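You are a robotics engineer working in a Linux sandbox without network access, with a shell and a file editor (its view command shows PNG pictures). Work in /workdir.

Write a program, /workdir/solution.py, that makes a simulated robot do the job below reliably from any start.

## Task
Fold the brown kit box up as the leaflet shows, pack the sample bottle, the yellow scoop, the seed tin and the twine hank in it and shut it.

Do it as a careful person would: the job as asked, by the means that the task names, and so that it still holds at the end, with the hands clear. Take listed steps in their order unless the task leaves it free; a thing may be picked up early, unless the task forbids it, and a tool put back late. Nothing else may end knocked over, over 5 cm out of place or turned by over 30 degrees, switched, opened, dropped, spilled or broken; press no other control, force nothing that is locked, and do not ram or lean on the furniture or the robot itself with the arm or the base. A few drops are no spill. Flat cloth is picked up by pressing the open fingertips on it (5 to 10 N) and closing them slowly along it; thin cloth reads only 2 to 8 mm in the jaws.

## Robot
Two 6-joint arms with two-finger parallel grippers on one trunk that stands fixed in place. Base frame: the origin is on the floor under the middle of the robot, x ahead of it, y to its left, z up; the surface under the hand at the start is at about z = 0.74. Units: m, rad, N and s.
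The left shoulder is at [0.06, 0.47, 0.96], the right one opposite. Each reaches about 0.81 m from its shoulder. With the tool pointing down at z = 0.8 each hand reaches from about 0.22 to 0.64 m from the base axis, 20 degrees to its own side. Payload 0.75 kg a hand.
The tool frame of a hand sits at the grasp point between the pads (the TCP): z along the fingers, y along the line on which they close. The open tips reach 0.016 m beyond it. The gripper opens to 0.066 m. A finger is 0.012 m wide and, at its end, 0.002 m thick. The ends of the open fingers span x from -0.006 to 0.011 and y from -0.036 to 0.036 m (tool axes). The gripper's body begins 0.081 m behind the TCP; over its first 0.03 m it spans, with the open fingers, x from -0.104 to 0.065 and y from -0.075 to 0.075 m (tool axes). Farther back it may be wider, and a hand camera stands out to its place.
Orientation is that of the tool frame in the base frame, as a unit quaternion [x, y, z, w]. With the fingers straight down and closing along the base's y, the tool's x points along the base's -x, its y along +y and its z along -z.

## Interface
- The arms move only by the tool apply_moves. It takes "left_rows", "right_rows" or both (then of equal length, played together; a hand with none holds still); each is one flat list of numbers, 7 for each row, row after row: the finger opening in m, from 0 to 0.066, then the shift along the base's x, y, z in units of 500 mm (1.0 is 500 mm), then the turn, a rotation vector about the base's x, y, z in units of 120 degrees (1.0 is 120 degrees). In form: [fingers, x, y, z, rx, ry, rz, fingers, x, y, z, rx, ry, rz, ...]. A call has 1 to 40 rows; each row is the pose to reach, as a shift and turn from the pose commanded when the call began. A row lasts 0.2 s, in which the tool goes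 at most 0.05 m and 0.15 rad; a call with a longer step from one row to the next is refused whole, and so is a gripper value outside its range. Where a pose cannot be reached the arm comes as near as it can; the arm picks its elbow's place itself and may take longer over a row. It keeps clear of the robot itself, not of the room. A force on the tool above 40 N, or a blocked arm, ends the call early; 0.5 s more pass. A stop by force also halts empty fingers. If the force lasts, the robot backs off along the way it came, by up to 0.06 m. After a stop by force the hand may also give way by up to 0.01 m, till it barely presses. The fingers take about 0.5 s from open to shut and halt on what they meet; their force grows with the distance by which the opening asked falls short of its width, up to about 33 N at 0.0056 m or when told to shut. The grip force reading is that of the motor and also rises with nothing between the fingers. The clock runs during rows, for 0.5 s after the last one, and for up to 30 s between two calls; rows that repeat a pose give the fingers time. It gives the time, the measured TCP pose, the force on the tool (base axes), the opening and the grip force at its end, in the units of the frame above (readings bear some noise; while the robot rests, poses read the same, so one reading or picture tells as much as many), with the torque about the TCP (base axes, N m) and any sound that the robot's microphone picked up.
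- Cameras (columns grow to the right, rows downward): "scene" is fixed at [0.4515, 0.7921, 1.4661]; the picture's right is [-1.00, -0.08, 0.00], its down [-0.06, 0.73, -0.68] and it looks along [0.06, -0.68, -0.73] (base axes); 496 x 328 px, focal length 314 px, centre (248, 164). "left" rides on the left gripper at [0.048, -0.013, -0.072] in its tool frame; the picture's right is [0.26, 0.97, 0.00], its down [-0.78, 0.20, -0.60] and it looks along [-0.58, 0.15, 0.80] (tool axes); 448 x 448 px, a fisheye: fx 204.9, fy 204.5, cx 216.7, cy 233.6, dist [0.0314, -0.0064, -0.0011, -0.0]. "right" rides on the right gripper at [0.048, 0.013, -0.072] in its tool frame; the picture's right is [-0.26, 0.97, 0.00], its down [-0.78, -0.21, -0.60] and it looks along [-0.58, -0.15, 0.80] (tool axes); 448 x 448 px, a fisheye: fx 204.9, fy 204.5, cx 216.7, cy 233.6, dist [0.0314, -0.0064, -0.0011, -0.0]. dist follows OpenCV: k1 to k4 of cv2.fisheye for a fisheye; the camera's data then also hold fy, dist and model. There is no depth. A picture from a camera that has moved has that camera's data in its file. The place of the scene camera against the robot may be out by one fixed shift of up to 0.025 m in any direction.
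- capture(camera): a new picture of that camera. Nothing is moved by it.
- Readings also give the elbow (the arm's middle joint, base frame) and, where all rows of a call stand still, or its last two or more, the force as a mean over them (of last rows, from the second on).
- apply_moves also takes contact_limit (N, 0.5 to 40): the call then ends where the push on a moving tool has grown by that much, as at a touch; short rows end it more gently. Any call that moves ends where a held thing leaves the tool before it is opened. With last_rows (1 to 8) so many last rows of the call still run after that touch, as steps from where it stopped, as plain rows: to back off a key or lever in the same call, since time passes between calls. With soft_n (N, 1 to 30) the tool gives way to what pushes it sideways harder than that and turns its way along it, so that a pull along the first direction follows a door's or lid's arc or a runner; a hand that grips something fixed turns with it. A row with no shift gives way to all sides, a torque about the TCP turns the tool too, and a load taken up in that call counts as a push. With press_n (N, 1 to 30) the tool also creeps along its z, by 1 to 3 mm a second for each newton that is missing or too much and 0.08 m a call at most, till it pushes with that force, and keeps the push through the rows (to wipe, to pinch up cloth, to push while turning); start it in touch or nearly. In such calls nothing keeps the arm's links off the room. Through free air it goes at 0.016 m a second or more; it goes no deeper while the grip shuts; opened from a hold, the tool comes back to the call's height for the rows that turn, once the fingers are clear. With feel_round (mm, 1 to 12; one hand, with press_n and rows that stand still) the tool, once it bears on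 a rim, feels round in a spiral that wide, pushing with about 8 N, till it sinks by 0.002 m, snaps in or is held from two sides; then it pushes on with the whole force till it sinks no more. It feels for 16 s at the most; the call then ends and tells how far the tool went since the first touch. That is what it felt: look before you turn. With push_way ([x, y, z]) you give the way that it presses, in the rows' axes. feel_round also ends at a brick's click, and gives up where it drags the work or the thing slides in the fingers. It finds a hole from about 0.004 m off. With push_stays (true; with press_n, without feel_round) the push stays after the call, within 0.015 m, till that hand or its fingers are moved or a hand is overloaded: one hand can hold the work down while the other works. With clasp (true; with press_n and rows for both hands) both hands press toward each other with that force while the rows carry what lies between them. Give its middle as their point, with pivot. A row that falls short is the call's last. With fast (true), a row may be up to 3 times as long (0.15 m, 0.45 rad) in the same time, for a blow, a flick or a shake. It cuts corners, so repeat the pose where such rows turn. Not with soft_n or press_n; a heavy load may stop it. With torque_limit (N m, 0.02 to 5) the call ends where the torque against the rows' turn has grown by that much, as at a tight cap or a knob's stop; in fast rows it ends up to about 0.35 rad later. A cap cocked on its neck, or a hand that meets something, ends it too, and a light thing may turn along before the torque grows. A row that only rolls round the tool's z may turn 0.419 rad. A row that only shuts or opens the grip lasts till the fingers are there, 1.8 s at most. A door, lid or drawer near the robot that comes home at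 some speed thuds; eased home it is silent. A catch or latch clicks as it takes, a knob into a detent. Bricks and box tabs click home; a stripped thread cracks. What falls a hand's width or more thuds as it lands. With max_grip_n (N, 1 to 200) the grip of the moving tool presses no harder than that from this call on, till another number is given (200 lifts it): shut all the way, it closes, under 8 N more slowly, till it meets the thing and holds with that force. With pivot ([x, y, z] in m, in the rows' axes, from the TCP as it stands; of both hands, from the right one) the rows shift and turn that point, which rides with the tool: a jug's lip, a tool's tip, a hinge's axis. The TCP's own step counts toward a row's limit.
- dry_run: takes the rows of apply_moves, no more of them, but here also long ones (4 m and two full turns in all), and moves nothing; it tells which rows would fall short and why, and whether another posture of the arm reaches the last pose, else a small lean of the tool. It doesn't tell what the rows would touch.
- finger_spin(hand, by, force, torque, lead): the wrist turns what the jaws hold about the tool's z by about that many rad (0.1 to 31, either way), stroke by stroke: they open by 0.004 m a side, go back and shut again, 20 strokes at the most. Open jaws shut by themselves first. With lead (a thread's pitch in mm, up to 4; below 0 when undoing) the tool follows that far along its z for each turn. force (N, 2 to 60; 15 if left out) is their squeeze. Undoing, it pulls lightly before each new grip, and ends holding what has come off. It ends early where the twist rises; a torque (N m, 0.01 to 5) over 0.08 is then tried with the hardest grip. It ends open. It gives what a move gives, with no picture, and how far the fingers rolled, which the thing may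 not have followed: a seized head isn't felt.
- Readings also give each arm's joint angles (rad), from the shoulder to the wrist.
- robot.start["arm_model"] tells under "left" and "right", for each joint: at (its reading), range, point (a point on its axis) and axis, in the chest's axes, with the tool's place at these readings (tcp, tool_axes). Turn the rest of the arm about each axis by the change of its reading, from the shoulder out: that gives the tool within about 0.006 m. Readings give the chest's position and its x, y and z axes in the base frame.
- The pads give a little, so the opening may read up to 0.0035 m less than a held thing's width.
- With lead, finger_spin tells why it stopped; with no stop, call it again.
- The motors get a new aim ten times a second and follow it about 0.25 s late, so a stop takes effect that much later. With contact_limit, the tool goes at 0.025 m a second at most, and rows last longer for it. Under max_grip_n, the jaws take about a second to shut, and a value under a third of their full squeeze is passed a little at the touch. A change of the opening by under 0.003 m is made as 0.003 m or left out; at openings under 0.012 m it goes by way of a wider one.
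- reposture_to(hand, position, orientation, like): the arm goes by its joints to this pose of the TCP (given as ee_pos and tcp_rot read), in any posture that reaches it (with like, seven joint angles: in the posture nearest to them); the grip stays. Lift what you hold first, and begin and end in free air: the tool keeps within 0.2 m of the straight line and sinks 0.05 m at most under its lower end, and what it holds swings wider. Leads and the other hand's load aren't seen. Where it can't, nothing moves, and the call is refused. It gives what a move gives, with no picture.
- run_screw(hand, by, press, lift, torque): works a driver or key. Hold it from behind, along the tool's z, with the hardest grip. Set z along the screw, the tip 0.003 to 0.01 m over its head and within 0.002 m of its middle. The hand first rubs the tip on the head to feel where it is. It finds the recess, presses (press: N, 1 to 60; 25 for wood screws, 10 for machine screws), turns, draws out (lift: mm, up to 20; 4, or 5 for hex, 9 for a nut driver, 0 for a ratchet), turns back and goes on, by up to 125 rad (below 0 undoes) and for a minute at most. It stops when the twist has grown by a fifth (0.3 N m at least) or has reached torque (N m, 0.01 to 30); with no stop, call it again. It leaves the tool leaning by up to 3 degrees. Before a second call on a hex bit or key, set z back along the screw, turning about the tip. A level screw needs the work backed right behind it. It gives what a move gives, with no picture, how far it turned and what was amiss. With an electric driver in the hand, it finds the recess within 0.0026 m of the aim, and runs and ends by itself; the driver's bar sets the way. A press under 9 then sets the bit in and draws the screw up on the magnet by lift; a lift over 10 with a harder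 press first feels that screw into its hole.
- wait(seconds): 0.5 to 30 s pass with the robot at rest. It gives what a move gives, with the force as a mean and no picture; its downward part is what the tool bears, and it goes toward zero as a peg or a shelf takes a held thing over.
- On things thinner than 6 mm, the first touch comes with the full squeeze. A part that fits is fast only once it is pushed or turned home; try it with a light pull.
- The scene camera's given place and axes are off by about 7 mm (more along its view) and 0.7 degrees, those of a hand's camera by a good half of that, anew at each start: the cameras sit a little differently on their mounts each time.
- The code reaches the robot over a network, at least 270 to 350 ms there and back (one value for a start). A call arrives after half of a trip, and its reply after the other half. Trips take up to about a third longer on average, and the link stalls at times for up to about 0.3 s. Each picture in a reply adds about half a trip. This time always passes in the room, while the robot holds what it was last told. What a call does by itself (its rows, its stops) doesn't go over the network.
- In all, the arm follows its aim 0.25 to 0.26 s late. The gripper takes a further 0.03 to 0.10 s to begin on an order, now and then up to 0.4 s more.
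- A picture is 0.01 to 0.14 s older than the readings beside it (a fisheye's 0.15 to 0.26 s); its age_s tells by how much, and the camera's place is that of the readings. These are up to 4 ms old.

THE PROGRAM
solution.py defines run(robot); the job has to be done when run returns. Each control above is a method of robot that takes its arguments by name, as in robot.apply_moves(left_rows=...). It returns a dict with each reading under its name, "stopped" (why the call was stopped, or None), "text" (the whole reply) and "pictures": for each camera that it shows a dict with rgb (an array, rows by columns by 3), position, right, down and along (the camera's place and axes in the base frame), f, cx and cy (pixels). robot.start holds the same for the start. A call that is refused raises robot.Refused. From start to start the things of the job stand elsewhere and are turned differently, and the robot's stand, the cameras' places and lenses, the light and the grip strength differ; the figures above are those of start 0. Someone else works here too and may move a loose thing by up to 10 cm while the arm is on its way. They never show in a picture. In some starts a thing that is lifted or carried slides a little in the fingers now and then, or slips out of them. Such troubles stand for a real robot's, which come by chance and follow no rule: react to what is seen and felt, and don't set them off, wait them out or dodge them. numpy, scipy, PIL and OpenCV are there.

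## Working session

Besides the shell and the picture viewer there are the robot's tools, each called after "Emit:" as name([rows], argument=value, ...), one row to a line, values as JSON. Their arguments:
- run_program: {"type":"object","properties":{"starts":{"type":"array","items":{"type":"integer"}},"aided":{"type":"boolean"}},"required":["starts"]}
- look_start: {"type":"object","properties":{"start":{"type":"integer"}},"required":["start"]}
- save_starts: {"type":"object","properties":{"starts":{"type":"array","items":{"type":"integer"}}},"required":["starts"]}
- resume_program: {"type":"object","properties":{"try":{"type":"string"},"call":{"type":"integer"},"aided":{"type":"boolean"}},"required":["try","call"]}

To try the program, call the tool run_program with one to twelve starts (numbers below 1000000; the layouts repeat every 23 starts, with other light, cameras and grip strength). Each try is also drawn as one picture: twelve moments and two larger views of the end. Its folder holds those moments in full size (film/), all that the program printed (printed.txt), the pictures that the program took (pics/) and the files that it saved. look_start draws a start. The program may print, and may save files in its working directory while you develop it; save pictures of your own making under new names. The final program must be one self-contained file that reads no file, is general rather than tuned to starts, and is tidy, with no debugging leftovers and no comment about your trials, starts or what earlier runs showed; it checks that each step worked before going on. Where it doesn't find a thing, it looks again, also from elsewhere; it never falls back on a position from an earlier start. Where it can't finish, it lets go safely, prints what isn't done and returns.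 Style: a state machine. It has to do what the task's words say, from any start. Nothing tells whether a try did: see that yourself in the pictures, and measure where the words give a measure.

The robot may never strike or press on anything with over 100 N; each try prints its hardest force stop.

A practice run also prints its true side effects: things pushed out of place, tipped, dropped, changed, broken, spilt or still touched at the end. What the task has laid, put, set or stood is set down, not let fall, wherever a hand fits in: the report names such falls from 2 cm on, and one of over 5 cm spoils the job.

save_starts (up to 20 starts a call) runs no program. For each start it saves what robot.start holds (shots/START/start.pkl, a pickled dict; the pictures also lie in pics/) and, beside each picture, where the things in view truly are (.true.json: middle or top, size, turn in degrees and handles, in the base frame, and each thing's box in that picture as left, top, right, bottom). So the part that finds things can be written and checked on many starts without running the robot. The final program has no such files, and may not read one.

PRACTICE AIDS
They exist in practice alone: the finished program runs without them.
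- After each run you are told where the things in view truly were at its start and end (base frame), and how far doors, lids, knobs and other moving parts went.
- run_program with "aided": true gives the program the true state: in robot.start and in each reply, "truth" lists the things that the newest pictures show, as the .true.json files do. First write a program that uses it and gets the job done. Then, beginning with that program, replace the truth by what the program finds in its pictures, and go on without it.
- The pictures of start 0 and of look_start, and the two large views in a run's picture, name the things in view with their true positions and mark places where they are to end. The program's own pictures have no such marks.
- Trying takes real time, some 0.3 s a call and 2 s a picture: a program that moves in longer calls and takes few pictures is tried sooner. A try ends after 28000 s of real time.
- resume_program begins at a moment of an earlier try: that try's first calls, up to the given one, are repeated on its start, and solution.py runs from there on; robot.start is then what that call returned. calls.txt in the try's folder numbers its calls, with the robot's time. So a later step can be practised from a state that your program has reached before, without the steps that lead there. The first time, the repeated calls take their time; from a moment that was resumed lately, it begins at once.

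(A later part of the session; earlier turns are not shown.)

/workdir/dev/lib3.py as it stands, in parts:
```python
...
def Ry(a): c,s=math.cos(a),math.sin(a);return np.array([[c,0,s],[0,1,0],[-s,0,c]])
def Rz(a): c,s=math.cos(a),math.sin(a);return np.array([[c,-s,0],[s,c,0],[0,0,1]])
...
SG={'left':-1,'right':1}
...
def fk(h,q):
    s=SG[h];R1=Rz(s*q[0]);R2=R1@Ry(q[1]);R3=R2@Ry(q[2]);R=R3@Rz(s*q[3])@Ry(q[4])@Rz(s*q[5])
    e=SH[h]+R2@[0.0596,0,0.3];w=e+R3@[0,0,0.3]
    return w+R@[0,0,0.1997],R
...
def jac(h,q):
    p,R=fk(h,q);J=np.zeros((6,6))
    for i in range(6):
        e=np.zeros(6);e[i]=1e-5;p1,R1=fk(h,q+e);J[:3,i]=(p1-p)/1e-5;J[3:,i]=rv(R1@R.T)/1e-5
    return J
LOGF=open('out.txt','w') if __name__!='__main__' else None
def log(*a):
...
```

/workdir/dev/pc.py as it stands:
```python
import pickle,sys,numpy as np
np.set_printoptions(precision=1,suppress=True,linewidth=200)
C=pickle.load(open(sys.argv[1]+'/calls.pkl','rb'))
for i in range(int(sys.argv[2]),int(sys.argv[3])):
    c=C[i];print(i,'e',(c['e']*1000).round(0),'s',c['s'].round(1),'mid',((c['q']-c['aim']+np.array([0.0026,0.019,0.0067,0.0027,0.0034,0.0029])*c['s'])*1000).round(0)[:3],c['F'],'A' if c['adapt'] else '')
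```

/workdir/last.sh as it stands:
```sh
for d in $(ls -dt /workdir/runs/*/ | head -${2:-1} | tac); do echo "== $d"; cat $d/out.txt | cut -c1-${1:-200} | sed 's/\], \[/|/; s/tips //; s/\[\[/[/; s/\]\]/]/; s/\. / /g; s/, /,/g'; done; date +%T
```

Emit:
run_program(starts=[1,6,16])

```text
start 1: the program ran to its end; ended at 207 s after 81 calls; force stops 0; side effects: none; picture: runs/031_start1/film.png
truly, at the start (base frame, m): brown kit box middle [0.434, 0.327, 0.741], turned 26.0 degrees; sample bottle middle [0.506, -0.09, 0.759], turned -125.0 degrees; brown kit box inside top [0.433, 0.329, 0.743], turned 26.0 degrees; yellow scoop middle [0.445, -0.178, 0.759], turned -125.0 degrees; seed tin middle [0.441, -0.035, 0.759], turned -125.0 degrees; twine hank middle [0.378, -0.125, 0.759], turned -125.0 degrees; brown kit box left front ear middle [0.364, 0.192, 0.741], turned to -0.0 degrees (shut 90.0, open 0.0); brown kit box left side middle [0.324, 0.273, 0.741], turned to 0.0 degrees (shut 90.0, open 0.0); brown kit box front wall middle [0.473, 0.248, 0.741], turned to -0.0 degrees (shut 90.0, open 0.0); brown kit box wall top middle [0.484, 0.226, 0.741], turned to -0.0 degrees (shut 90.0, open 0.0); brown kit box inner wall middle [0.495, 0.204, 0.741], turned to -0.0 degrees (shut 90.0, open 0.0); goods board middle [0.442, -0.103, 0.748], turned -125.0 degrees; brown kit box left back ear middle [0.285, 0.352, 0.741], turned to 0.0 degrees (shut 90.0, open 0.0); brown kit box back wall middle [0.395, 0.406, 0.741], turned to -0.0 degrees (shut 90.0, open 0.0); brown kit box right front ear middle [0.584, 0.3, 0.741], turned to -0.0 degrees (shut 90.0, open 0.0); brown kit box right side middle [0.545, 0.381, 0.741], turned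 to 0.0 degrees (shut 90.0, open 0.0)
truly, at the end (base frame, m): brown kit box middle [0.434, 0.327, 0.741], turned 26.0 degrees; sample bottle middle [0.506, -0.09, 0.759], turned -125.0 degrees; brown kit box inside top [0.433, 0.329, 0.743], turned 26.0 degrees; yellow scoop middle [0.445, -0.178, 0.759], turned -125.0 degrees; seed tin middle [0.441, -0.035, 0.759], turned -125.0 degrees; twine hank middle [0.378, -0.125, 0.759], turned -125.0 degrees; brown kit box back wall middle [0.395, 0.406, 0.741], turned to -0.0 degrees (shut 90.0, open 0.0); brown kit box front wall middle [0.473, 0.248, 0.741], turned to -0.0 degrees (shut 90.0, open 0.0); brown kit box right side middle [0.545, 0.381, 0.741], turned to 0.0 degrees (shut 90.0, open 0.0); brown kit box wall top middle [0.484, 0.226, 0.741], turned to -0.0 degrees (shut 90.0, open 0.0); brown kit box left side middle [0.324, 0.273, 0.741], turned to 0.0 degrees (shut 90.0, open 0.0); brown kit box right back ear middle [0.506, 0.46, 0.741], turned to 0.0 degrees (shut 90.0, open 0.0); brown kit box inner wall middle [0.495, 0.204, 0.741], turned to -0.0 degrees (shut 90.0, open 0.0); brown kit box right front ear middle [0.584, 0.3, 0.741], turned to -0.0 degrees (shut 90.0, open 0.0); brown kit box left back ear middle [0.285, 0.352, 0.741], turned to 0.0 degrees (shut 90.0, open 0.0); brown kit box lid middle [0.359, 0.481, 0.741], turned to -0.0 degrees (shut 90.0, open 0.0)
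truly, parts that move: brown kit box left front ear turns from 90 (shut) to 0 (open) degrees: -0 at the start, -0 to -0 on the way, -0 at the end; brown kit box left side turns from 90 (shut) to 0 (open) degrees: 0 at the start, 0 to 0 on the way, 0 at the end; brown kit box front wall turns from 90 (shut) to 0 (open) degrees: -0 at the start, -0 to -0 on the way, -0 at the end; brown kit box wall top turns from 90 (shut) to 0 (open) degrees: -0 at the start, -0 to -0 on the way, -0 at the end; brown kit box inner wall turns from 90 (shut) to 0 (open) degrees: -0 at the start, -0 to -0 on the way, -0 at the end; brown kit box left back ear turns from 90 (shut) to 0 (open) degrees: 0 at the start, 0 to 0 on the way, 0 at the end; brown kit box back wall turns from 90 (shut) to 0 (open) degrees: -0 at the start, -0 to -0 on the way, -0 at the end; brown kit box right front ear turns from 90 (shut) to 0 (open) degrees: -0 at the start, -0 to -0 on the way, -0 at the end

start 6: the program ran to its end; ended at 202 s after 80 calls; force stops 0; side effects: none; picture: runs/031_start6/film.png
truly, at the start (base frame, m): brown kit box middle [0.433, 0.147, 0.741], turned 20.0 degrees; sample bottle middle [0.425, -0.279, 0.759], turned 86.0 degrees; brown kit box inside top [0.432, 0.148, 0.743], turned 20.0 degrees; yellow scoop middle [0.432, -0.173, 0.759], turned 86.0 degrees; seed tin middle [0.51, -0.293, 0.759], turned 86.0 degrees; twine hank middle [0.517, -0.183, 0.759], turned 86.0 degrees; goods board middle [0.473, -0.235, 0.748], turned 86.0 degrees; brown kit box left side middle [0.317, 0.105, 0.741], turned to 0.0 degrees (shut 90.0, open 0.0); brown kit box left front ear middle [0.347, 0.02, 0.741], turned to -0.0 degrees (shut 90.0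, open 0.0); brown kit box front wall middle [0.462, 0.063, 0.741], turned to -0.0 degrees (shut 90.0, open 0.0); brown kit box left back ear middle [0.288, 0.188, 0.741], turned to 0.0 degrees (shut 90.0, open 0.0); brown kit box wall top middle [0.471, 0.04, 0.741], turned to -0.0 degrees (shut 90.0, open 0.0); brown kit box inner wall middle [0.479, 0.017, 0.741], turned to -0.0 degrees (shut 90.0, open 0.0); brown kit box back wall middle [0.403, 0.23, 0.741], turned to -0.0 degrees (shut 90.0, open 0.0); brown kit box left lid wing middle [0.268, 0.273, 0.741], turned to 0.0 degrees (shut 90.0, open 0.0); brown kit box lid middle [0.375, 0.308, 0.741], turned to -0.0 degrees (shut 90.0, open 0.0)
truly, at the end (base frame, m): brown kit box middle [0.433, 0.147, 0.741], turned 20.0 degrees; sample bottle middle [0.425, -0.279, 0.759], turned 86.0 degrees; brown kit box inside top [0.432, 0.148, 0.743], turned 20.0 degrees; yellow scoop middle [0.432, -0.173, 0.759], turned 86.0 degrees; seed tin middle [0.51, -0.293, 0.759], turned 86.0 degrees; twine hank middle [0.517, -0.183, 0.759], turned 86.0 degrees; brown kit box lid flap middle [0.349, 0.382, 0.741], turned to 0.0 degrees (shut 90.0, open 0.0); brown kit box right lid wing middle [0.481, 0.348, 0.741], turned to 0.0 degrees (shut 90.0, open 0.0); brown kit box lid middle [0.375, 0.308, 0.741], turned to -0.0 degrees (shut 90.0, open 0.0); brown kit box right back ear middle [0.519, 0.27, 0.741], turned to 0.0 degrees (shut 90.0, open 0.0); brown kit box back wall middle [0.403, 0.23, 0.741], turned to -0.0 degrees (shut 90.0, open 0.0); brown kit box left lid wing middle [0.268, 0.273, 0.741], turned to 0.0 degrees (shut 90.0, open 0.0); red tray middle [0.614, -0.49, 0.752], turned -90.0 degrees; brown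 kit box right side middle [0.549, 0.188, 0.741], turned to 0.0 degrees (shut 90.0, open 0.0); goods board middle [0.473, -0.235, 0.748], turned 86.0 degrees; brown kit box left back ear middle [0.288, 0.188, 0.741], turned to 0.0 degrees (shut 90.0, open 0.0)
truly, parts that move: brown kit box left side turns from 90 (shut) to 0 (open) degrees: 0 at the start, 0 to 0 on the way, 0 at the end; brown kit box left front ear turns from 90 (shut) to 0 (open) degrees: -0 at the start, -0 to -0 on the way, -0 at the end; brown kit box front wall turns from 90 (shut) to 0 (open) degrees: -0 at the start, -0 to -0 on the way, -0 at the end; brown kit box left back ear turns from 90 (shut) to 0 (open) degrees: 0 at the start, 0 to 0 on the way, 0 at the end; brown kit box wall top turns from 90 (shut) to 0 (open) degrees: -0 at the start, -0 to -0 on the way, -0 at the end; brown kit box inner wall turns from 90 (shut) to 0 (open) degrees: -0 at the start, -0 to -0 on the way, -0 at the end; brown kit box back wall turns from 90 (shut) to 0 (open) degrees: -0 at the start, -0 to -0 on the way, -0 at the end; brown kit box left lid wing turns from 90 (shut) to 0 (open) degrees: 0 at the start, 0 to 0 on the way, 0 at the end

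start 16: the program ran to its end; ended at 200 s after 80 calls; force stops 0; side effects: none; picture: runs/031_start16/film.png
truly, at the start (base frame, m): brown kit box middle [0.385, 0.281, 0.741], turned 21.0 degrees; sample bottle middle [0.349, -0.15, 0.759], turned -8.0 degrees; brown kit box inside top [0.384, 0.283, 0.743], turned 21.0 degrees; yellow scoop middle [0.454, -0.164, 0.759], turned -8.0 degrees; seed tin middle [0.329, -0.233, 0.759], turned -8.0 degrees; twine hank middle [0.437, -0.248, 0.759], turned -8.0 degrees; brown kit box front wall middle [0.416, 0.198, 0.741], turned to -0.0 degrees (shut 90.0, open 0.0); brown kit box wall top middle [0.425, 0.175, 0.741], turned to -0.0 degrees (shut 90.0, open 0.0); brown kit box inner wall middle [0.433, 0.152, 0.741], turned to -0.0 degrees (shut 90.0, open 0.0); brown kit box left front ear middle [0.302, 0.153, 0.741], turned to -0.0 degrees (shut 90.0, open 0.0); brown kit box left side middle [0.269, 0.237, 0.741], turned to 0.0 degrees (shut 90.0, open 0.0); goods board middle [0.389, -0.201, 0.748], turned -8.0 degrees; brown kit box right front ear middle [0.532, 0.24, 0.741], turned to -0.0 degrees (shut 90.0, open 0.0); brown kit box back wall middle [0.353, 0.364, 0.741], turned to -0.0 degrees (shut 90.0, open 0.0); brown kit box right side middle [0.5, 0.325, 0.741], turned to 0.0 degrees (shut 90.0, open 0.0); brown kit box left back ear middle [0.239, 0.319, 0.741], turned to 0.0 degrees (shut 90.0, open 0.0)
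truly, at the end (base frame, m): brown kit box middle [0.385, 0.281, 0.741], turned 21.0 degrees; sample bottle middle [0.349, -0.15, 0.759], turned -8.0 degrees; brown kit box inside top [0.384, 0.283, 0.743], turned 21.0 degrees; yellow scoop middle [0.454, -0.164, 0.759], turned -8.0 degrees; seed tin middle [0.329, -0.233, 0.759], turned -8.0 degrees; twine hank middle [0.437, -0.248, 0.759], turned -8.0 degrees; brown kit box right back ear middle [0.468, 0.407, 0.741], turned to 0.0 degrees (shut 90.0, open 0.0); brown kit box right side middle [0.5, 0.325, 0.741], turned to 0.0 degrees (shut 90.0, open 0.0); brown kit box right lid wing middle [0.428, 0.484, 0.741], turned to 0.0 degrees (shut 90.0, open 0.0); brown kit box right front ear middle [0.532, 0.24, 0.741], turned to -0.0 degrees (shut 90.0, open 0.0); brown kit box back wall middle [0.353, 0.364, 0.741], turned to -0.0 degrees (shut 90.0, open 0.0); brown kit box lid middle [0.324, 0.441, 0.741], turned to -0.0 degrees (shut 90.0, open 0.0); brown kit box front wall middle [0.416, 0.198, 0.741], turned to -0.0 degrees (shut 90.0, open 0.0); goods board middle [0.389, -0.201, 0.748], turned -8.0 degrees; brown kit box wall top middle [0.425, 0.175, 0.741], turned to -0.0 degrees (shut 90.0, open 0.0); brown kit box inner wall middle [0.433, 0.152, 0.741], turned to -0.0 degrees (shut 90.0, open 0.0)
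truly, parts that move: brown kit box front wall turns from 90 (shut) to 0 (open) degrees: -0 at the start, -0 to -0 on the way, -0 at the end; brown kit box wall top turns from 90 (shut) to 0 (open) degrees: -0 at the start, -0 to -0 on the way, -0 at the end; brown kit box inner wall turns from 90 (shut) to 0 (open) degrees: -0 at the start, -0 to -0 on the way, -0 at the end; brown kit box left front ear turns from 90 (shut) to 0 (open) degrees: -0 at the start, -0 to -0 on the way, -0 at the end; brown kit box left side turns from 90 (shut) to 0 (open) degrees: 0 at the start, 0 to 0 on the way, 0 at the end; brown kit box right front ear turns from 90 (shut) to 0 (open) degrees: -0 at the start, -0 to -0 on the way, -0 at the end; brown kit box back wall turns from 90 (shut) to 0 (open) degrees: -0 at the start, -0 to -0 on the way, -0 at the end; brown kit box right side turns from 90 (shut) to 0 (open) degrees: 0 at the start, 0 to 0 on the way, 0 at the end
```

```bash
cd /workdir; bash last.sh 200 1
```

```text
== /workdir/runs/031_start1/
clock: 207.2
left_ee_pos: [0.4381,0.3377,0.8418]
left_tcp_rot: [-0.366,0.931,-0.001,-0.001]
left_contact_force: [-1.6,1.2,-7.8]
left_mean force: [-0.85,1.14,-7.07]
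left_moment: [0.19,0.29,-0.12]
left_gripper_width: 0.066
left_grasp_force: 0.0
left_joint angles: [0.335,0.354,0.0,1.857,0.003,0.93,1.08]
left_elbow: [0.2111,0.4168,1.2208]
right_ee_pos: [0.5162,-0.2479,0.9775]
right_tcp_rot: [0.126,0.983,-0.121,0.05]
right_contact_force: [-15.4,-10.8,-3.9]
right_mean force: [-15.5,-10.15,-3.24]
right_moment: [-0.23,0.21,-0.06]
right_gripper_width: 0.066
right_grasp_force: 0.1
right_joint angles: [0.552,0.606,0.0,0.972,-0.251,1.637,0.798]
right_elbow: [0.247,-0.3549,1.1729]
left joints allow a turn about the tool's z of: [4.014,-1.92]
right joints allow a turn about the tool's z of: [2.269,-3.84]
chest position: [0.0001,-0.0,0.96]
chest axes: [1.0,0.0,0.0|0.0,1.0,0.0],[0.0,0.0,1.0]
03:34:45
```

```bash
cd /workdir; cat > dev/fit1.py <<'E'
import sys,pickle;sys.argv=['x']
exec(open('dev/lib3.py').read().replace("LOGF=open('out.txt','w') if __name__!='__main__' else None","LOGF=None"))
np.set_printoptions(precision=2,suppress=True,linewidth=200)
def feats(h,q):
    s=SG[h];R2=Rz(s*q[0])@Ry(q[1]);R3=R2@Ry(q[2]);R=fk(h,q)[1];R4=R3@Rz(s*q[3]);R5=R4@Ry(q[4])
    ax=[np.array([0,0,s]),R2[:,1],R2[:,1],s*R3[:,2],R4[:,1],s*R5[:,2]];g=np.array([0,0,-1.])
    F=np.zeros((6,6))
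    for k,(v,top) in enumerate(((R2[:,2],1),(R2[:,0],1),(R3[:,2],2),(R[:,2],4),(R[:,0],5),(R[:,1],5))):
        for j in range(top+1): F[j,k]=ax[j]@np.cross(v,g)
    return F
for st in (1,6,16):
  DD=pickle.load(open(f'runs/031_start{st}/id.pkl','rb'))
  for h in ('left','right'):
    D=[d for d in DD if d['h']==h];e=np.array([d['aim']-d['q'] for d in D]);S=np.array([d['s'] for d in D]);k=np.array([d['k'] for d in D])
    tau=np.array([-jac(h,d['q']).T@np.r_[d['Fm'] if d['Fm'] is not None else d['F'],d['M']] for d in D]);G=np.array([feats(h,d['q']) for d in D])
    print(st,h)
    for j in range(6):
        cols=[c for c in range(6) if abs(G[:,j,c]).max()>1e-6];A=np.c_[tau[:,j],np.ones(len(D)),G[:,j,cols]];x=np.linalg.lstsq(A,e[:,j]*1000,rcond=None)[0];r=e[:,j]*1000-A@x
        m=k==2;A2=np.c_[S[m,j],np.ones(m.sum()),G[m][:,j,cols]];x2=np.linalg.lstsq(A2,e[m,j]*1000,rcond=None)[0];r2=e[m,j]*1000-A2@x2
        print(' j',j+1,'K %.0f'%(1000/x[0]),x[1:].round(1),'res %.1f'%r.std(),'| fr %.2f+-%.2f'%((tau[m,j]*S[m,j]).mean(),(tau[m,j]*S[m,j]).std()),'| d',x2[:2].round(1),'res %.1f'%r2.std())
E
python dev/fit1.py
```

```text
1 left
 j 1 K 566 [-0.4] res 3.2 | fr 0.18+-0.48 | d [ 3.1 -0.4] res 1.7
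 j 2 K 327 [ -5.4  23.1  38.  -67.1 -15.2   2.7  -1.5] res 16.4 | fr 0.99+-1.68 | d [ 19.  -27.8] res 3.0
 j 3 K 553 [ 13.6 -22.8  -1.5  -0.6  -0.6] res 4.7 | fr 3.60+-1.30 | d [ 7.  11.1] res 3.4
 j 4 K 513 [ -2.  -13.1  -1.1   1. ] res 3.7 | fr 0.04+-0.29 | d [ 1.6 -0.7] res 2.5
 j 5 K -6480 [ 0.2 -7.6  1.5 -0.2] res 5.3 | fr -0.15+-2.23 | d [4.7 0.7] res 2.9
 j 6 K 32 [1.3 3.5 1.9] res 3.8 | fr 0.03+-0.06 | d [2.2 1. ] res 3.2
1 right
 j 1 K 309 [0.2] res 3.0 | fr 0.32+-0.32 | d [2.5 0.6] res 1.9
 j 2 K -605 [  78.6   17.6   47.3 -154.4  -25.8   -3.2    1. ] res 17.9 | fr 0.24+-1.53 | d [ 19.8 -70.4] res 3.9
 j 3 K 757 [-23.7  16.9   5.8  -3.3  -0.2] res 9.0 | fr 3.29+-1.48 | d [ 6.9 -9.6] res 6.1
 j 4 K 139 [ 0.  -6.7  1.   0.1] res 2.7 | fr 0.14+-0.26 | d [ 3.1 -1. ] res 2.1
 j 5 K 2565 [  0.7 -15.9   3.2  -0.8] res 6.5 | fr 0.90+-2.66 | d [2.3 2.9] res 4.0
 j 6 K 20 [0.7 1.9 5.1] res 4.9 | fr 0.03+-0.04 | d [2.3 1.3] res 3.3
6 left
 j 1 K 2067 [0.2] res 3.9 | fr 0.17+-0.62 | d [ 2.3 -0. ] res 2.5
 j 2 K 320 [ 52.9  16.9 -22.3 -70.6  -5.4   3.6  -3.4] res 18.5 | fr 1.01+-1.56 | d [19.8 32.5] res 4.1
 j 3 K 506 [-1.9 -3.9  2.4 -2.7 -1. ] res 6.0 | fr 2.95+-1.58 | d [  6.2 -26.3] res 4.9
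 j 4 K 766 [ -0.1 -13.4   2.8  -0.1] res 3.9 | fr 0.07+-0.29 | d [ 2.9 -0.4] res 3.0
 j 5 K -1251 [ 1.1 -7.2  3.2  1. ] res 5.0 | fr -0.60+-2.14 | d [ 4.9 -0.8] res 3.6
 j 6 K 39 [ 0.4 -3.2 -5.1] res 5.8 | fr 0.04+-0.06 | d [4.1 1. ] res 4.6
6 right
 j 1 K 672 [-0.8] res 4.1 | fr 0.20+-0.40 | d [ 2.8 -0.9] res 2.4
 j 2 K 306 [  89.3    6.4    5.3 -117.8    5.3   -2.5   -0.5] res 14.7 | fr 1.08+-1.58 | d [15.9 19.7] res 3.8
 j 3 K 481 [-36.5  33.6  -4.3   1.2  -0.3] res 4.9 | fr 3.15+-1.22 | d [  7.  -99.4] res 4.8
 j 4 K 2097 [ 0.2 -9.2  1.8 -0.6] res 3.7 | fr 0.16+-0.42 | d [2.4 0.4] res 2.0
 j 5 K 3148 [-1.2 -7.6 -0.4  2.2] res 5.1 | fr 0.60+-1.84 | d [ 5.7 -2.7] res 3.5
 j 6 K 21 [-1.   2.5 -0.6] res 4.9 | fr 0.03+-0.04 | d [ 2.6 -1. ] res 2.7
16 left
 j 1 K 1237 [-0.5] res 3.4 | fr 0.25+-0.92 | d [ 3.4 -0.8] res 1.9
 j 2 K 423 [ 78.2  24.8 -37.8 -88.5  11.4  -1.7   5.1] res 18.5 | fr 0.63+-1.90 | d [19.2 13.2] res 3.0
 j 3 K 553 [  6.5 -15.4  -4.2   0.8  -1.4] res 6.4 | fr 3.90+-1.37 | d [  8.9 -36.3] res 4.7
 j 4 K 1632 [  1.1 -12.2   1.1  -0.2] res 3.8 | fr 0.08+-0.36 | d [2.8 0.6] res 1.8
 j 5 K -2709 [ 0.1 -2.5  0.8  1.4] res 5.3 | fr -0.53+-2.66 | d [ 2.9 -0.1] res 4.2
 j 6 K 60 [0.3 1.1 1.8] res 5.1 | fr 0.02+-0.06 | d [ 3.6 -0.8] res 2.6
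16 right
 j 1 K 454 [-0.7] res 3.5 | fr 0.28+-0.28 | d [ 2.4 -0.4] res 2.2
 j 2 K 220 [ 77.3  -3.8  -8.1 -89.1 -10.8  -1.4  -0.4] res 16.0 | fr 1.17+-1.63 | d [18.6 12.5] res 4.3
 j 3 K 509 [-42.4  36.1   1.   -4.6   2.1] res 5.1 | fr 2.53+-1.43 | d [  6.4 -88.1] res 5.7
 j 4 K -4046 [ 0.6 -7.7  0.5 -0.8] res 2.8 | fr 0.07+-0.27 | d [2.3 1.1] res 1.8
 j 5 K -1171 [ -0.1 -10.9   3.   -0.7] res 5.0 | fr -0.31+-1.72 | d [3.2 1.1] res 4.3
 j 6 K 30 [0.2 2.5 4. ] res 4.3 | fr 0.02+-0.04 | d [3.7 0. ] res 3.1
```

```bash
cd /workdir; cat > dev/fit2.py <<'E'
exec(open('dev/fit1.py').read().split('for st in')[0])
for st in (1,6,16):
  DD=pickle.load(open(f'runs/031_start{st}/id.pkl','rb'))
  for h in ('left','right'):
    D=[d for d in DD if d['h']==h and d['k']==2];F=np.concatenate([d['Fm'] for d in D]);M=np.concatenate([d['M'] for d in D]);out=[]
    for name,f in (('full',lambda J:np.linalg.inv(J.T)[:3]),('pinv',lambda J:np.linalg.pinv(J[:3].T)),('three',lambda J:np.c_[np.linalg.inv(J[:3,:3].T),np.zeros((3,3))])):
        A=np.concatenate([-f(jac(h,d['q']))*d['s'] for d in D]);x=np.linalg.lstsq(A,F,rcond=None)[0];out.append(f'{name} {x} {(F-A@x).std():.2f}')
    print(st,h,*out)
    out=[]
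    for name,f in (('full',lambda J:np.linalg.inv(J.T)[3:]),('pinv',lambda J:np.linalg.pinv(J[3:].T)),('three',lambda J:np.c_[np.zeros((3,3)),np.linalg.inv(J[3:,3:].T)])):
        A=np.concatenate([-f(jac(h,d['q']))*d['s'] for d in D]);x=np.linalg.lstsq(A,M,rcond=None)[0];out.append(f'{name} {x} {(M-A@x).std():.3f}')
    print('   M',*out)
E
python dev/fit2.py
```

```text
1 left full [0.25 2.22 1.91 0.04 0.36 0.03] 1.13 pinv [ 0.23  1.95  4.2   0.43 -0.27  0.  ] 3.64 three [0.18 1.58 2.39 0.   0.   0.  ] 3.71
   M full [-0.   -0.01  0.01  0.04  0.28  0.01] 0.063 pinv [-0.06  0.13 -0.07  0.08  0.82  0.08] 0.096 three [0.   0.   0.   0.05 0.37 0.02] 0.055
1 right full [ 0.26  1.82  1.02 -0.54  0.25 -0.04] 2.33 pinv [ 0.38  2.13  4.81 -0.48  0.57  0.  ] 4.06 three [0.39 1.72 2.31 0.   0.   0.  ] 3.52
   M full [ 0.04 -0.06  0.03  0.07  0.2   0.01] 0.067 pinv [-0.01 -0.1  -0.05  0.06  0.77  0.06] 0.067 three [ 0.   -0.    0.    0.07  0.3   0.02] 0.056
6 left full [ 0.26  2.44  1.4   0.19  0.04 -0.1 ] 1.72 pinv [ 0.17  2.41  3.48 -0.08 -0.84  0.  ] 3.85 three [0.19 2.2  1.97 0.   0.   0.  ] 3.59
   M full [-0.02  0.04 -0.05  0.05  0.19  0.  ] 0.081 pinv [0.04 0.1  0.02 0.08 0.53 0.06] 0.098 three [0.   0.   0.   0.06 0.27 0.01] 0.076
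6 right full [ 0.24  2.01  1.79 -0.29  0.36  0.04] 1.00 pinv [ 0.18  2.04  3.66 -0.08  0.19  0.  ] 2.90 three [0.17 1.7  2.08 0.   0.   0.  ] 3.08
   M full [-0.02  0.01  0.03  0.07  0.3   0.02] 0.061 pinv [-0.01  0.06 -0.04  0.07  0.89  0.06] 0.090 three [ 0.    0.   -0.    0.08  0.36  0.02] 0.057
16 left full [ 0.3   2.47  1.68 -0.15  0.22  0.06] 1.18 pinv [ 0.31  2.47  5.1   0.04 -0.32  0.  ] 3.94 three [0.29 1.99 2.63 0.   0.   0.  ] 3.85
   M full [-0.    0.01  0.01  0.07  0.2   0.01] 0.052 pinv [-0.02  0.02 -0.09  0.08  0.63  0.09] 0.078 three [ 0.    0.   -0.    0.07  0.28  0.02] 0.045
16 right full [ 0.24  2.1   1.39  0.15  0.3  -0.07] 1.22 pinv [ 0.38  2.1   2.85  0.09 -0.31  0.  ] 3.80 three [0.32 1.88 1.73 0.   0.   0.  ] 3.47
   M full [-0.   -0.01 -0.    0.07  0.24  0.01] 0.070 pinv [ 0.04  0.09 -0.1   0.07  0.77  0.04] 0.082 three [ 0.    0.   -0.    0.07  0.32  0.02] 0.061
```

```bash
cd /workdir; cat > dev/fit3.py <<'E'
exec(open('dev/fit1.py').read().split('for st in')[0])
for st in (1,6,16):
  DD=pickle.load(open(f'runs/031_start{st}/id.pkl','rb'))
  for h in ('left','right'):
    D=[d for d in DD if d['h']==h and d['Fm'] is not None];e=np.array([d['aim']-d['q'] for d in D]);S=np.array([d['s'] for d in D]);k=np.array([d['k'] for d in D])
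    tau=np.array([-jac(h,d['q']).T@np.r_[d['Fm'],d['M']-np.cross(0.1997*fk(h,d['q'])[1][:,2],d['Fm'])] for d in D]);G=np.array([feats(h,d['q']) for d in D])
    print(st,h)
    for j in (0,1,2,3,4):
        cols=[[],[0,2,3],[2,3],[3,4],[3,4]][j];A=np.c_[tau[:,j],np.ones(len(D)),G[:,j,cols]];x=np.linalg.lstsq(A,e[:,j]*1000,rcond=None)[0];r=e[:,j]*1000-A@x
        m=k==2;f=tau[m,j]*S[m,j];L=np.c_[np.ones(m.sum()),abs(G[m][:,j,cols]@x[2:]+x[1])];y=np.linalg.lstsq(L,f,rcond=None)[0]
        print(' j',j+1,'K %.0f'%(1000/x[0]),x[1:].round(1),'res %.1f'%r.std(),'| fr %.2f+-%.2f'%(f.mean(),f.std()),'+%.2f -%.2f'%(f[S[m,j]>0].mean(),f[S[m,j]<0].mean()),y,'%.2f'%(f-L@y).std())
E
python dev/fit3.py
```

```text
1 left
 j 1 K 104 [-0.4] res 2.4 | fr 0.24+-0.10 +0.23 -0.25 [0.21 0.08] 0.10
 j 2 K 130 [-10.  -14.1  -1.6  -1.4] res 3.1 | fr 2.30+-0.83 +1.63 -3.09 [0.44 0.12] 0.73
 j 3 K 236 [  7.8 -14.2  -0.4] res 3.9 | fr 1.78+-0.31 +1.61 -2.18 [ 2.31 -0.14] 0.28
 j 4 K 54 [ -1.3 -12.1  -0.4] res 3.3 | fr 0.10+-0.04 +0.11 -0.09 [0.09 0.  ] 0.04
 j 5 K 99 [ 0.4 -4.1  1.6] res 3.9 | fr 0.37+-0.05 +0.37 -0.37 [ 0.4  -0.03] 0.04
1 right
 j 1 K 111 [0.] res 2.4 | fr 0.27+-0.12 +0.26 -0.29 [0.27 0.  ] 0.12
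 j 2 K 126 [ -9.7 -18.   -1.1  -6.9] res 4.7 | fr 2.36+-0.82 +1.62 -3.10 [0.94 0.09] 0.72
 j 3 K 240 [-19.8  15.    2.1] res 8.9 | fr 1.21+-0.57 +0.83 -1.54 [0.57 0.12] 0.56
 j 4 K 39 [ 0.6 -6.6  1.4] res 2.7 | fr 0.08+-0.05 +0.07 -0.09 [0.07 0.01] 0.04
 j 5 K 78 [ 0.4 -8.8  3. ] res 5.4 | fr 0.30+-0.07 +0.31 -0.29 [0.3 0. ] 0.07
6 left
 j 1 K 109 [-0.1] res 3.2 | fr 0.22+-0.11 +0.25 -0.17 [0.22 0.02] 0.11
 j 2 K 125 [-16.3 -15.3   6.   -2.8] res 4.3 | fr 2.49+-0.84 +1.70 -3.16 [0.81 0.1 ] 0.78
 j 3 K 202 [-2.  -1.3  3.7] res 6.0 | fr 1.47+-0.29 +1.29 -1.71 [ 1.67 -0.07] 0.28
 j 4 K 44 [  0.3 -10.    2.6] res 3.1 | fr 0.09+-0.05 +0.07 -0.11 [0.08 0.01] 0.05
 j 5 K 92 [ 1.4 -4.   2.9] res 4.5 | fr 0.27+-0.10 +0.24 -0.29 [0.26 0.01] 0.10
6 right
 j 1 K 100 [-0.8] res 3.3 | fr 0.24+-0.07 +0.22 -0.25 [0.14 0.12] 0.07
 j 2 K 125 [ 37.3 -12.3 -52.3  -1.1] res 3.4 | fr 2.14+-0.66 +1.39 -2.54 [1.05 0.08] 0.59
 j 3 K 225 [-46.6  44.1  -4.5] res 4.7 | fr 1.88+-0.36 +1.48 -2.12 [1.79 0.02] 0.35
 j 4 K 32 [ 0.9 -5.4  1.9] res 2.6 | fr 0.09+-0.03 +0.09 -0.09 [0.07 0.01] 0.03
 j 5 K 92 [ 0.4 -3.6  1.3] res 3.5 | fr 0.36+-0.08 +0.35 -0.38 [ 0.37 -0.01] 0.08
16 left
 j 1 K 115 [-0.4] res 2.5 | fr 0.29+-0.10 +0.30 -0.29 [0.26 0.1 ] 0.10
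 j 2 K 129 [ -8.5 -13.4  -1.2  -0.3] res 3.9 | fr 2.62+-0.78 +1.85 -3.29 [2.2  0.03] 0.78
 j 3 K 208 [ 0.2 -7.2 -4.2] res 6.3 | fr 1.72+-0.31 +1.46 -1.91 [1.33 0.07] 0.30
 j 4 K 37 [ 0.7 -8.9  1.2] res 2.8 | fr 0.10+-0.03 +0.10 -0.10 [0.08 0.01] 0.03
 j 5 K 87 [-0.2 -0.4 -0.3] res 4.5 | fr 0.28+-0.04 +0.27 -0.31 [ 0.29 -0.05] 0.04
16 right
 j 1 K 96 [-0.8] res 2.6 | fr 0.23+-0.09 +0.23 -0.24 [0.14 0.11] 0.09
 j 2 K 125 [ 31.2 -18.1 -44.   -8.9] res 3.7 | fr 2.17+-0.80 +1.53 -3.03 [0.83 0.09] 0.68
 j 3 K 228 [-81.3  79.6   6.9] res 5.4 | fr 1.55+-0.32 +1.28 -1.78 [1.45 0.02] 0.32
 j 4 K 49 [ 1.  -5.6  1.1] res 2.2 | fr 0.08+-0.03 +0.09 -0.07 [0.07 0.01] 0.03
 j 5 K 86 [-0.5 -6.5  3. ] res 3.8 | fr 0.32+-0.10 +0.34 -0.29 [ 0.35 -0.01] 0.09
```

```bash
cd /workdir; grep -n -i "force\|stop" runs/030_start1/calls.txt | cut -c1-400 | head; sed -n 18,24p runs/030_start1/calls.txt | cut -c1-250; python dev/pc.py runs/030_start1 0 20
```

```text
18 34.8 s apply_moves
19 38.4 s apply_moves
20 38.7 s capture
21 40.4 s apply_moves
22 42.0 s apply_moves
23 43.7 s apply_moves
24 47.3 s apply_moves
0 e [ 2.  2. -5. -1.  5.  3.] s [-1.  1.  1.  1. -1. -1.] mid [-0. 22.  6.] None A
1 e [-0.  2.  2. -4. -6. -2.] s [-1.  1.  1. -1. -1. -1.] mid [ 1. 23.  3.] [-1.41, 0.94, 27.53] 
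2 e [-2. -3.  4. -2. -6. -5.] s [ 1.  -1.   1.  -0.9 -1.   1. ] mid [ 1. 23.  3.] [16.27, -0.03, 16.95] 
3 e [ 2. -3.  5. 10. -2. -3.] s [ 1. -1.  1. -1. -1.  1.] mid [ 1. 23.  3.] None 
4 e [-1. -3.  5.  0. -6. -9.] s [-1.  1. -1.  1. -1. -1.] mid [ 1. 23.  3.] [-16.35, 3.84, 27.88] 
5 e [ -3.  -3.   4.   2. -13.  -5.] s [ 1. -1.  1.  1. -1.  1.] mid [ 1. 23.  3.] [21.47, -0.7, 15.07] 
6 e [ 4. -5.  3. 10.  1. -1.] s [ 1. -1.  1. -1. -1.  1.] mid [ 1. 23.  3.] None 
7 e [-1.  2. -6. -0. -2. -4.] s [ 1.   1.   0.9  1.  -1.   1. ] mid [ 1. 23.  3.] [15.88, 0.26, 32.16] 
8 e [-3.  1. -3.  3. -1. -7.] s [ 1. -1.  1.  1. -1.  1.] mid [ 1. 23.  3.] [19.35, -0.77, 15.29] 
9 e [ 9.  1. -3. 10.  9.  5.] s [ 1. -1.  1. -1. -1.  1.] mid [ 1. 23.  3.] None 
10 e [-1. -0.  0. -2. -1. -7.] s [-1.  1. -1.  1. -1. -1.] mid [ 1. 23.  3.] [-16.97, 4.79, 29.07] 
11 e [ -4.   5. -12.   2.   1.  -2.] s [-0.8  1.  -1.  -1.   1.  -0.8] mid [ 1. 23.  3.] [8.89, 0.27, 18.59] 
12 e [-2. -1. -0.  4. -7.  2.] s [-0.8  1.  -1.  -1.   1.  -0.4] mid [ 1. 23.  3.] [-3.61, 2.23, 16.9] 
13 e [ 13. -16.   6.   2. -20.  17.] s [ 1.  1.  1. -1.  1.  1.] mid [ 1. 23.  3.] None 
14 e [ -2.  -0.  -1.   2. -11.  -5.] s [-1.  1. -1.  1. -1. -1.] mid [ 1. 23.  3.] [-4.34, 1.73, 19.76] 
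15 e [-1.  0. -4.  7. -3. -2.] s [ 1. -1.  1.  1. -1.  1.] mid [ 1. 23.  3.] [17.21, -1.79, 8.23] 
16 e [ 2. -2.  0.  2. -5.  4.] s [ 0.4  0.  -1.  -1.  -0.   0.4] mid [ 1. 23.  3.] [-2.94, 1.64, 11.93] 
17 e [ 10.  -7.   3.  -6. -20.  15.] s [ 1.  1.  1. -1.  1.  1.] mid [ 1. 23.  3.] None 
18 e [-1. -8. -4. -0.  2. -2.] s [ 1. -1.  1. -1.  1.  1.] mid [ 1. 23.  3.] None 
19 e [ -9. -25.  -8. -19.  11.   5.] s [ 1.  1.  1. -1. -1.  1.] mid [ 1. 23.  3.] [1.93, -0.98, 5.82] A
```

```bash
cd /workdir; cat > dev/fit4.py <<'E'
exec(open('dev/fit1.py').read().split('for st in')[0])
D=[d for st in (1,6,16) for d in pickle.load(open(f'runs/031_start{st}/id.pkl','rb')) if d['k']==2]
e=np.array([d['aim']-d['q'] for d in D])*1000;S=np.array([d['s'] for d in D]);G=np.array([feats(d['h'],d['q']) for d in D])
tau=np.array([-jac(d['h'],d['q']).T@np.r_[d['Fm'],d['M']-np.cross(0.1997*fk(d['h'],d['q'])[1][:,2],d['Fm'])] for d in D])
for j,cols in enumerate([[],[0,2,3],[2,3],[3,4],[3,4],[4]]):
    A=np.c_[S[:,j],G[:,j,cols]];x=np.linalg.lstsq(A,e[:,j],rcond=None)[0];y=np.linalg.lstsq(A,tau[:,j],rcond=None)[0]
    A1=np.c_[A,np.ones(len(D))];x1=np.linalg.lstsq(A1,e[:,j],rcond=None)[0]
    print(j+1,x,(e[:,j]-A@x).std().round(1),x1,(e[:,j]-A1@x1).std().round(1),'tau',y,(tau[:,j]-A@y).std().round(2),G[:,j,cols].mean(0))
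E
python dev/fit4.py; grep -rh "held thing\|passed its limit" runs/*/out.txt runs/*/printed.txt | cut -c1-500 | awk '{print length($0) " " $0}' | sort -rn | cut -d' ' -f2- | awk '!s[substr($0,10,40)]++' | head -5
```

```text
1 [2.8] 2.2 [ 2.82 -0.36] 2.2 tau [0.25] 0.1 []
2 [ 18.6  -20.42 -16.63  -4.14] 4.5 [ 18.62 -20.32  -9.37  -3.74  -6.64] 4.4 tau [ 2.32 -0.66 -0.55 -0.34] 0.38 [ 0.3   0.9  -0.01]
3 [ 6.94 -5.87 -2.25] 5.8 [ 6.97 -2.44 -2.09 -3.13] 5.8 tau [ 1.6  -0.29  0.03] 0.34 [ 0.9  -0.01]
4 [ 2.67 -7.33  0.99] 2.5 [ 2.65 -7.28  1.22  0.29] 2.5 tau [ 0.09 -0.02  0.  ] 0.04 [-0.01 -0.29]
5 [ 3.92 -2.64  1.7 ] 4.2 [ 3.92 -2.66  1.68 -0.02] 4.2 tau [ 0.32  0.01 -0.01] 0.09 [-0.06 -0.44]
6 [2.98 0.7 ] 3.7 [2.99 0.68 0.24] 3.7 tau [0.03 0.03] 0.05 [0.01]
STOP stopped in row 4 (right hand): the force on the tool passed its limit at 52 N (the readings are from after the stop); the commanded pose is now the measured one
STOP stopped in row 8 (left hand): the force on the tool passed its limit at 40 N (the readings are from after the stop); the commanded pose is now the measured one
STOP stopped in row 6 (left hand): the force on the tool passed its limit at 40 N (the readings are from after the stop); the commanded pose is now the measured one
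STOP stopped in row 5 (left hand): the force on the tool passed its limit at 40 N (the readings are from after the stop); the commanded pose is now the measured one
STOP stopped in row 4 (left hand): the force on the tool passed its limit at 66 N (the readings are from after the stop); the commanded pose is now the measured one
```

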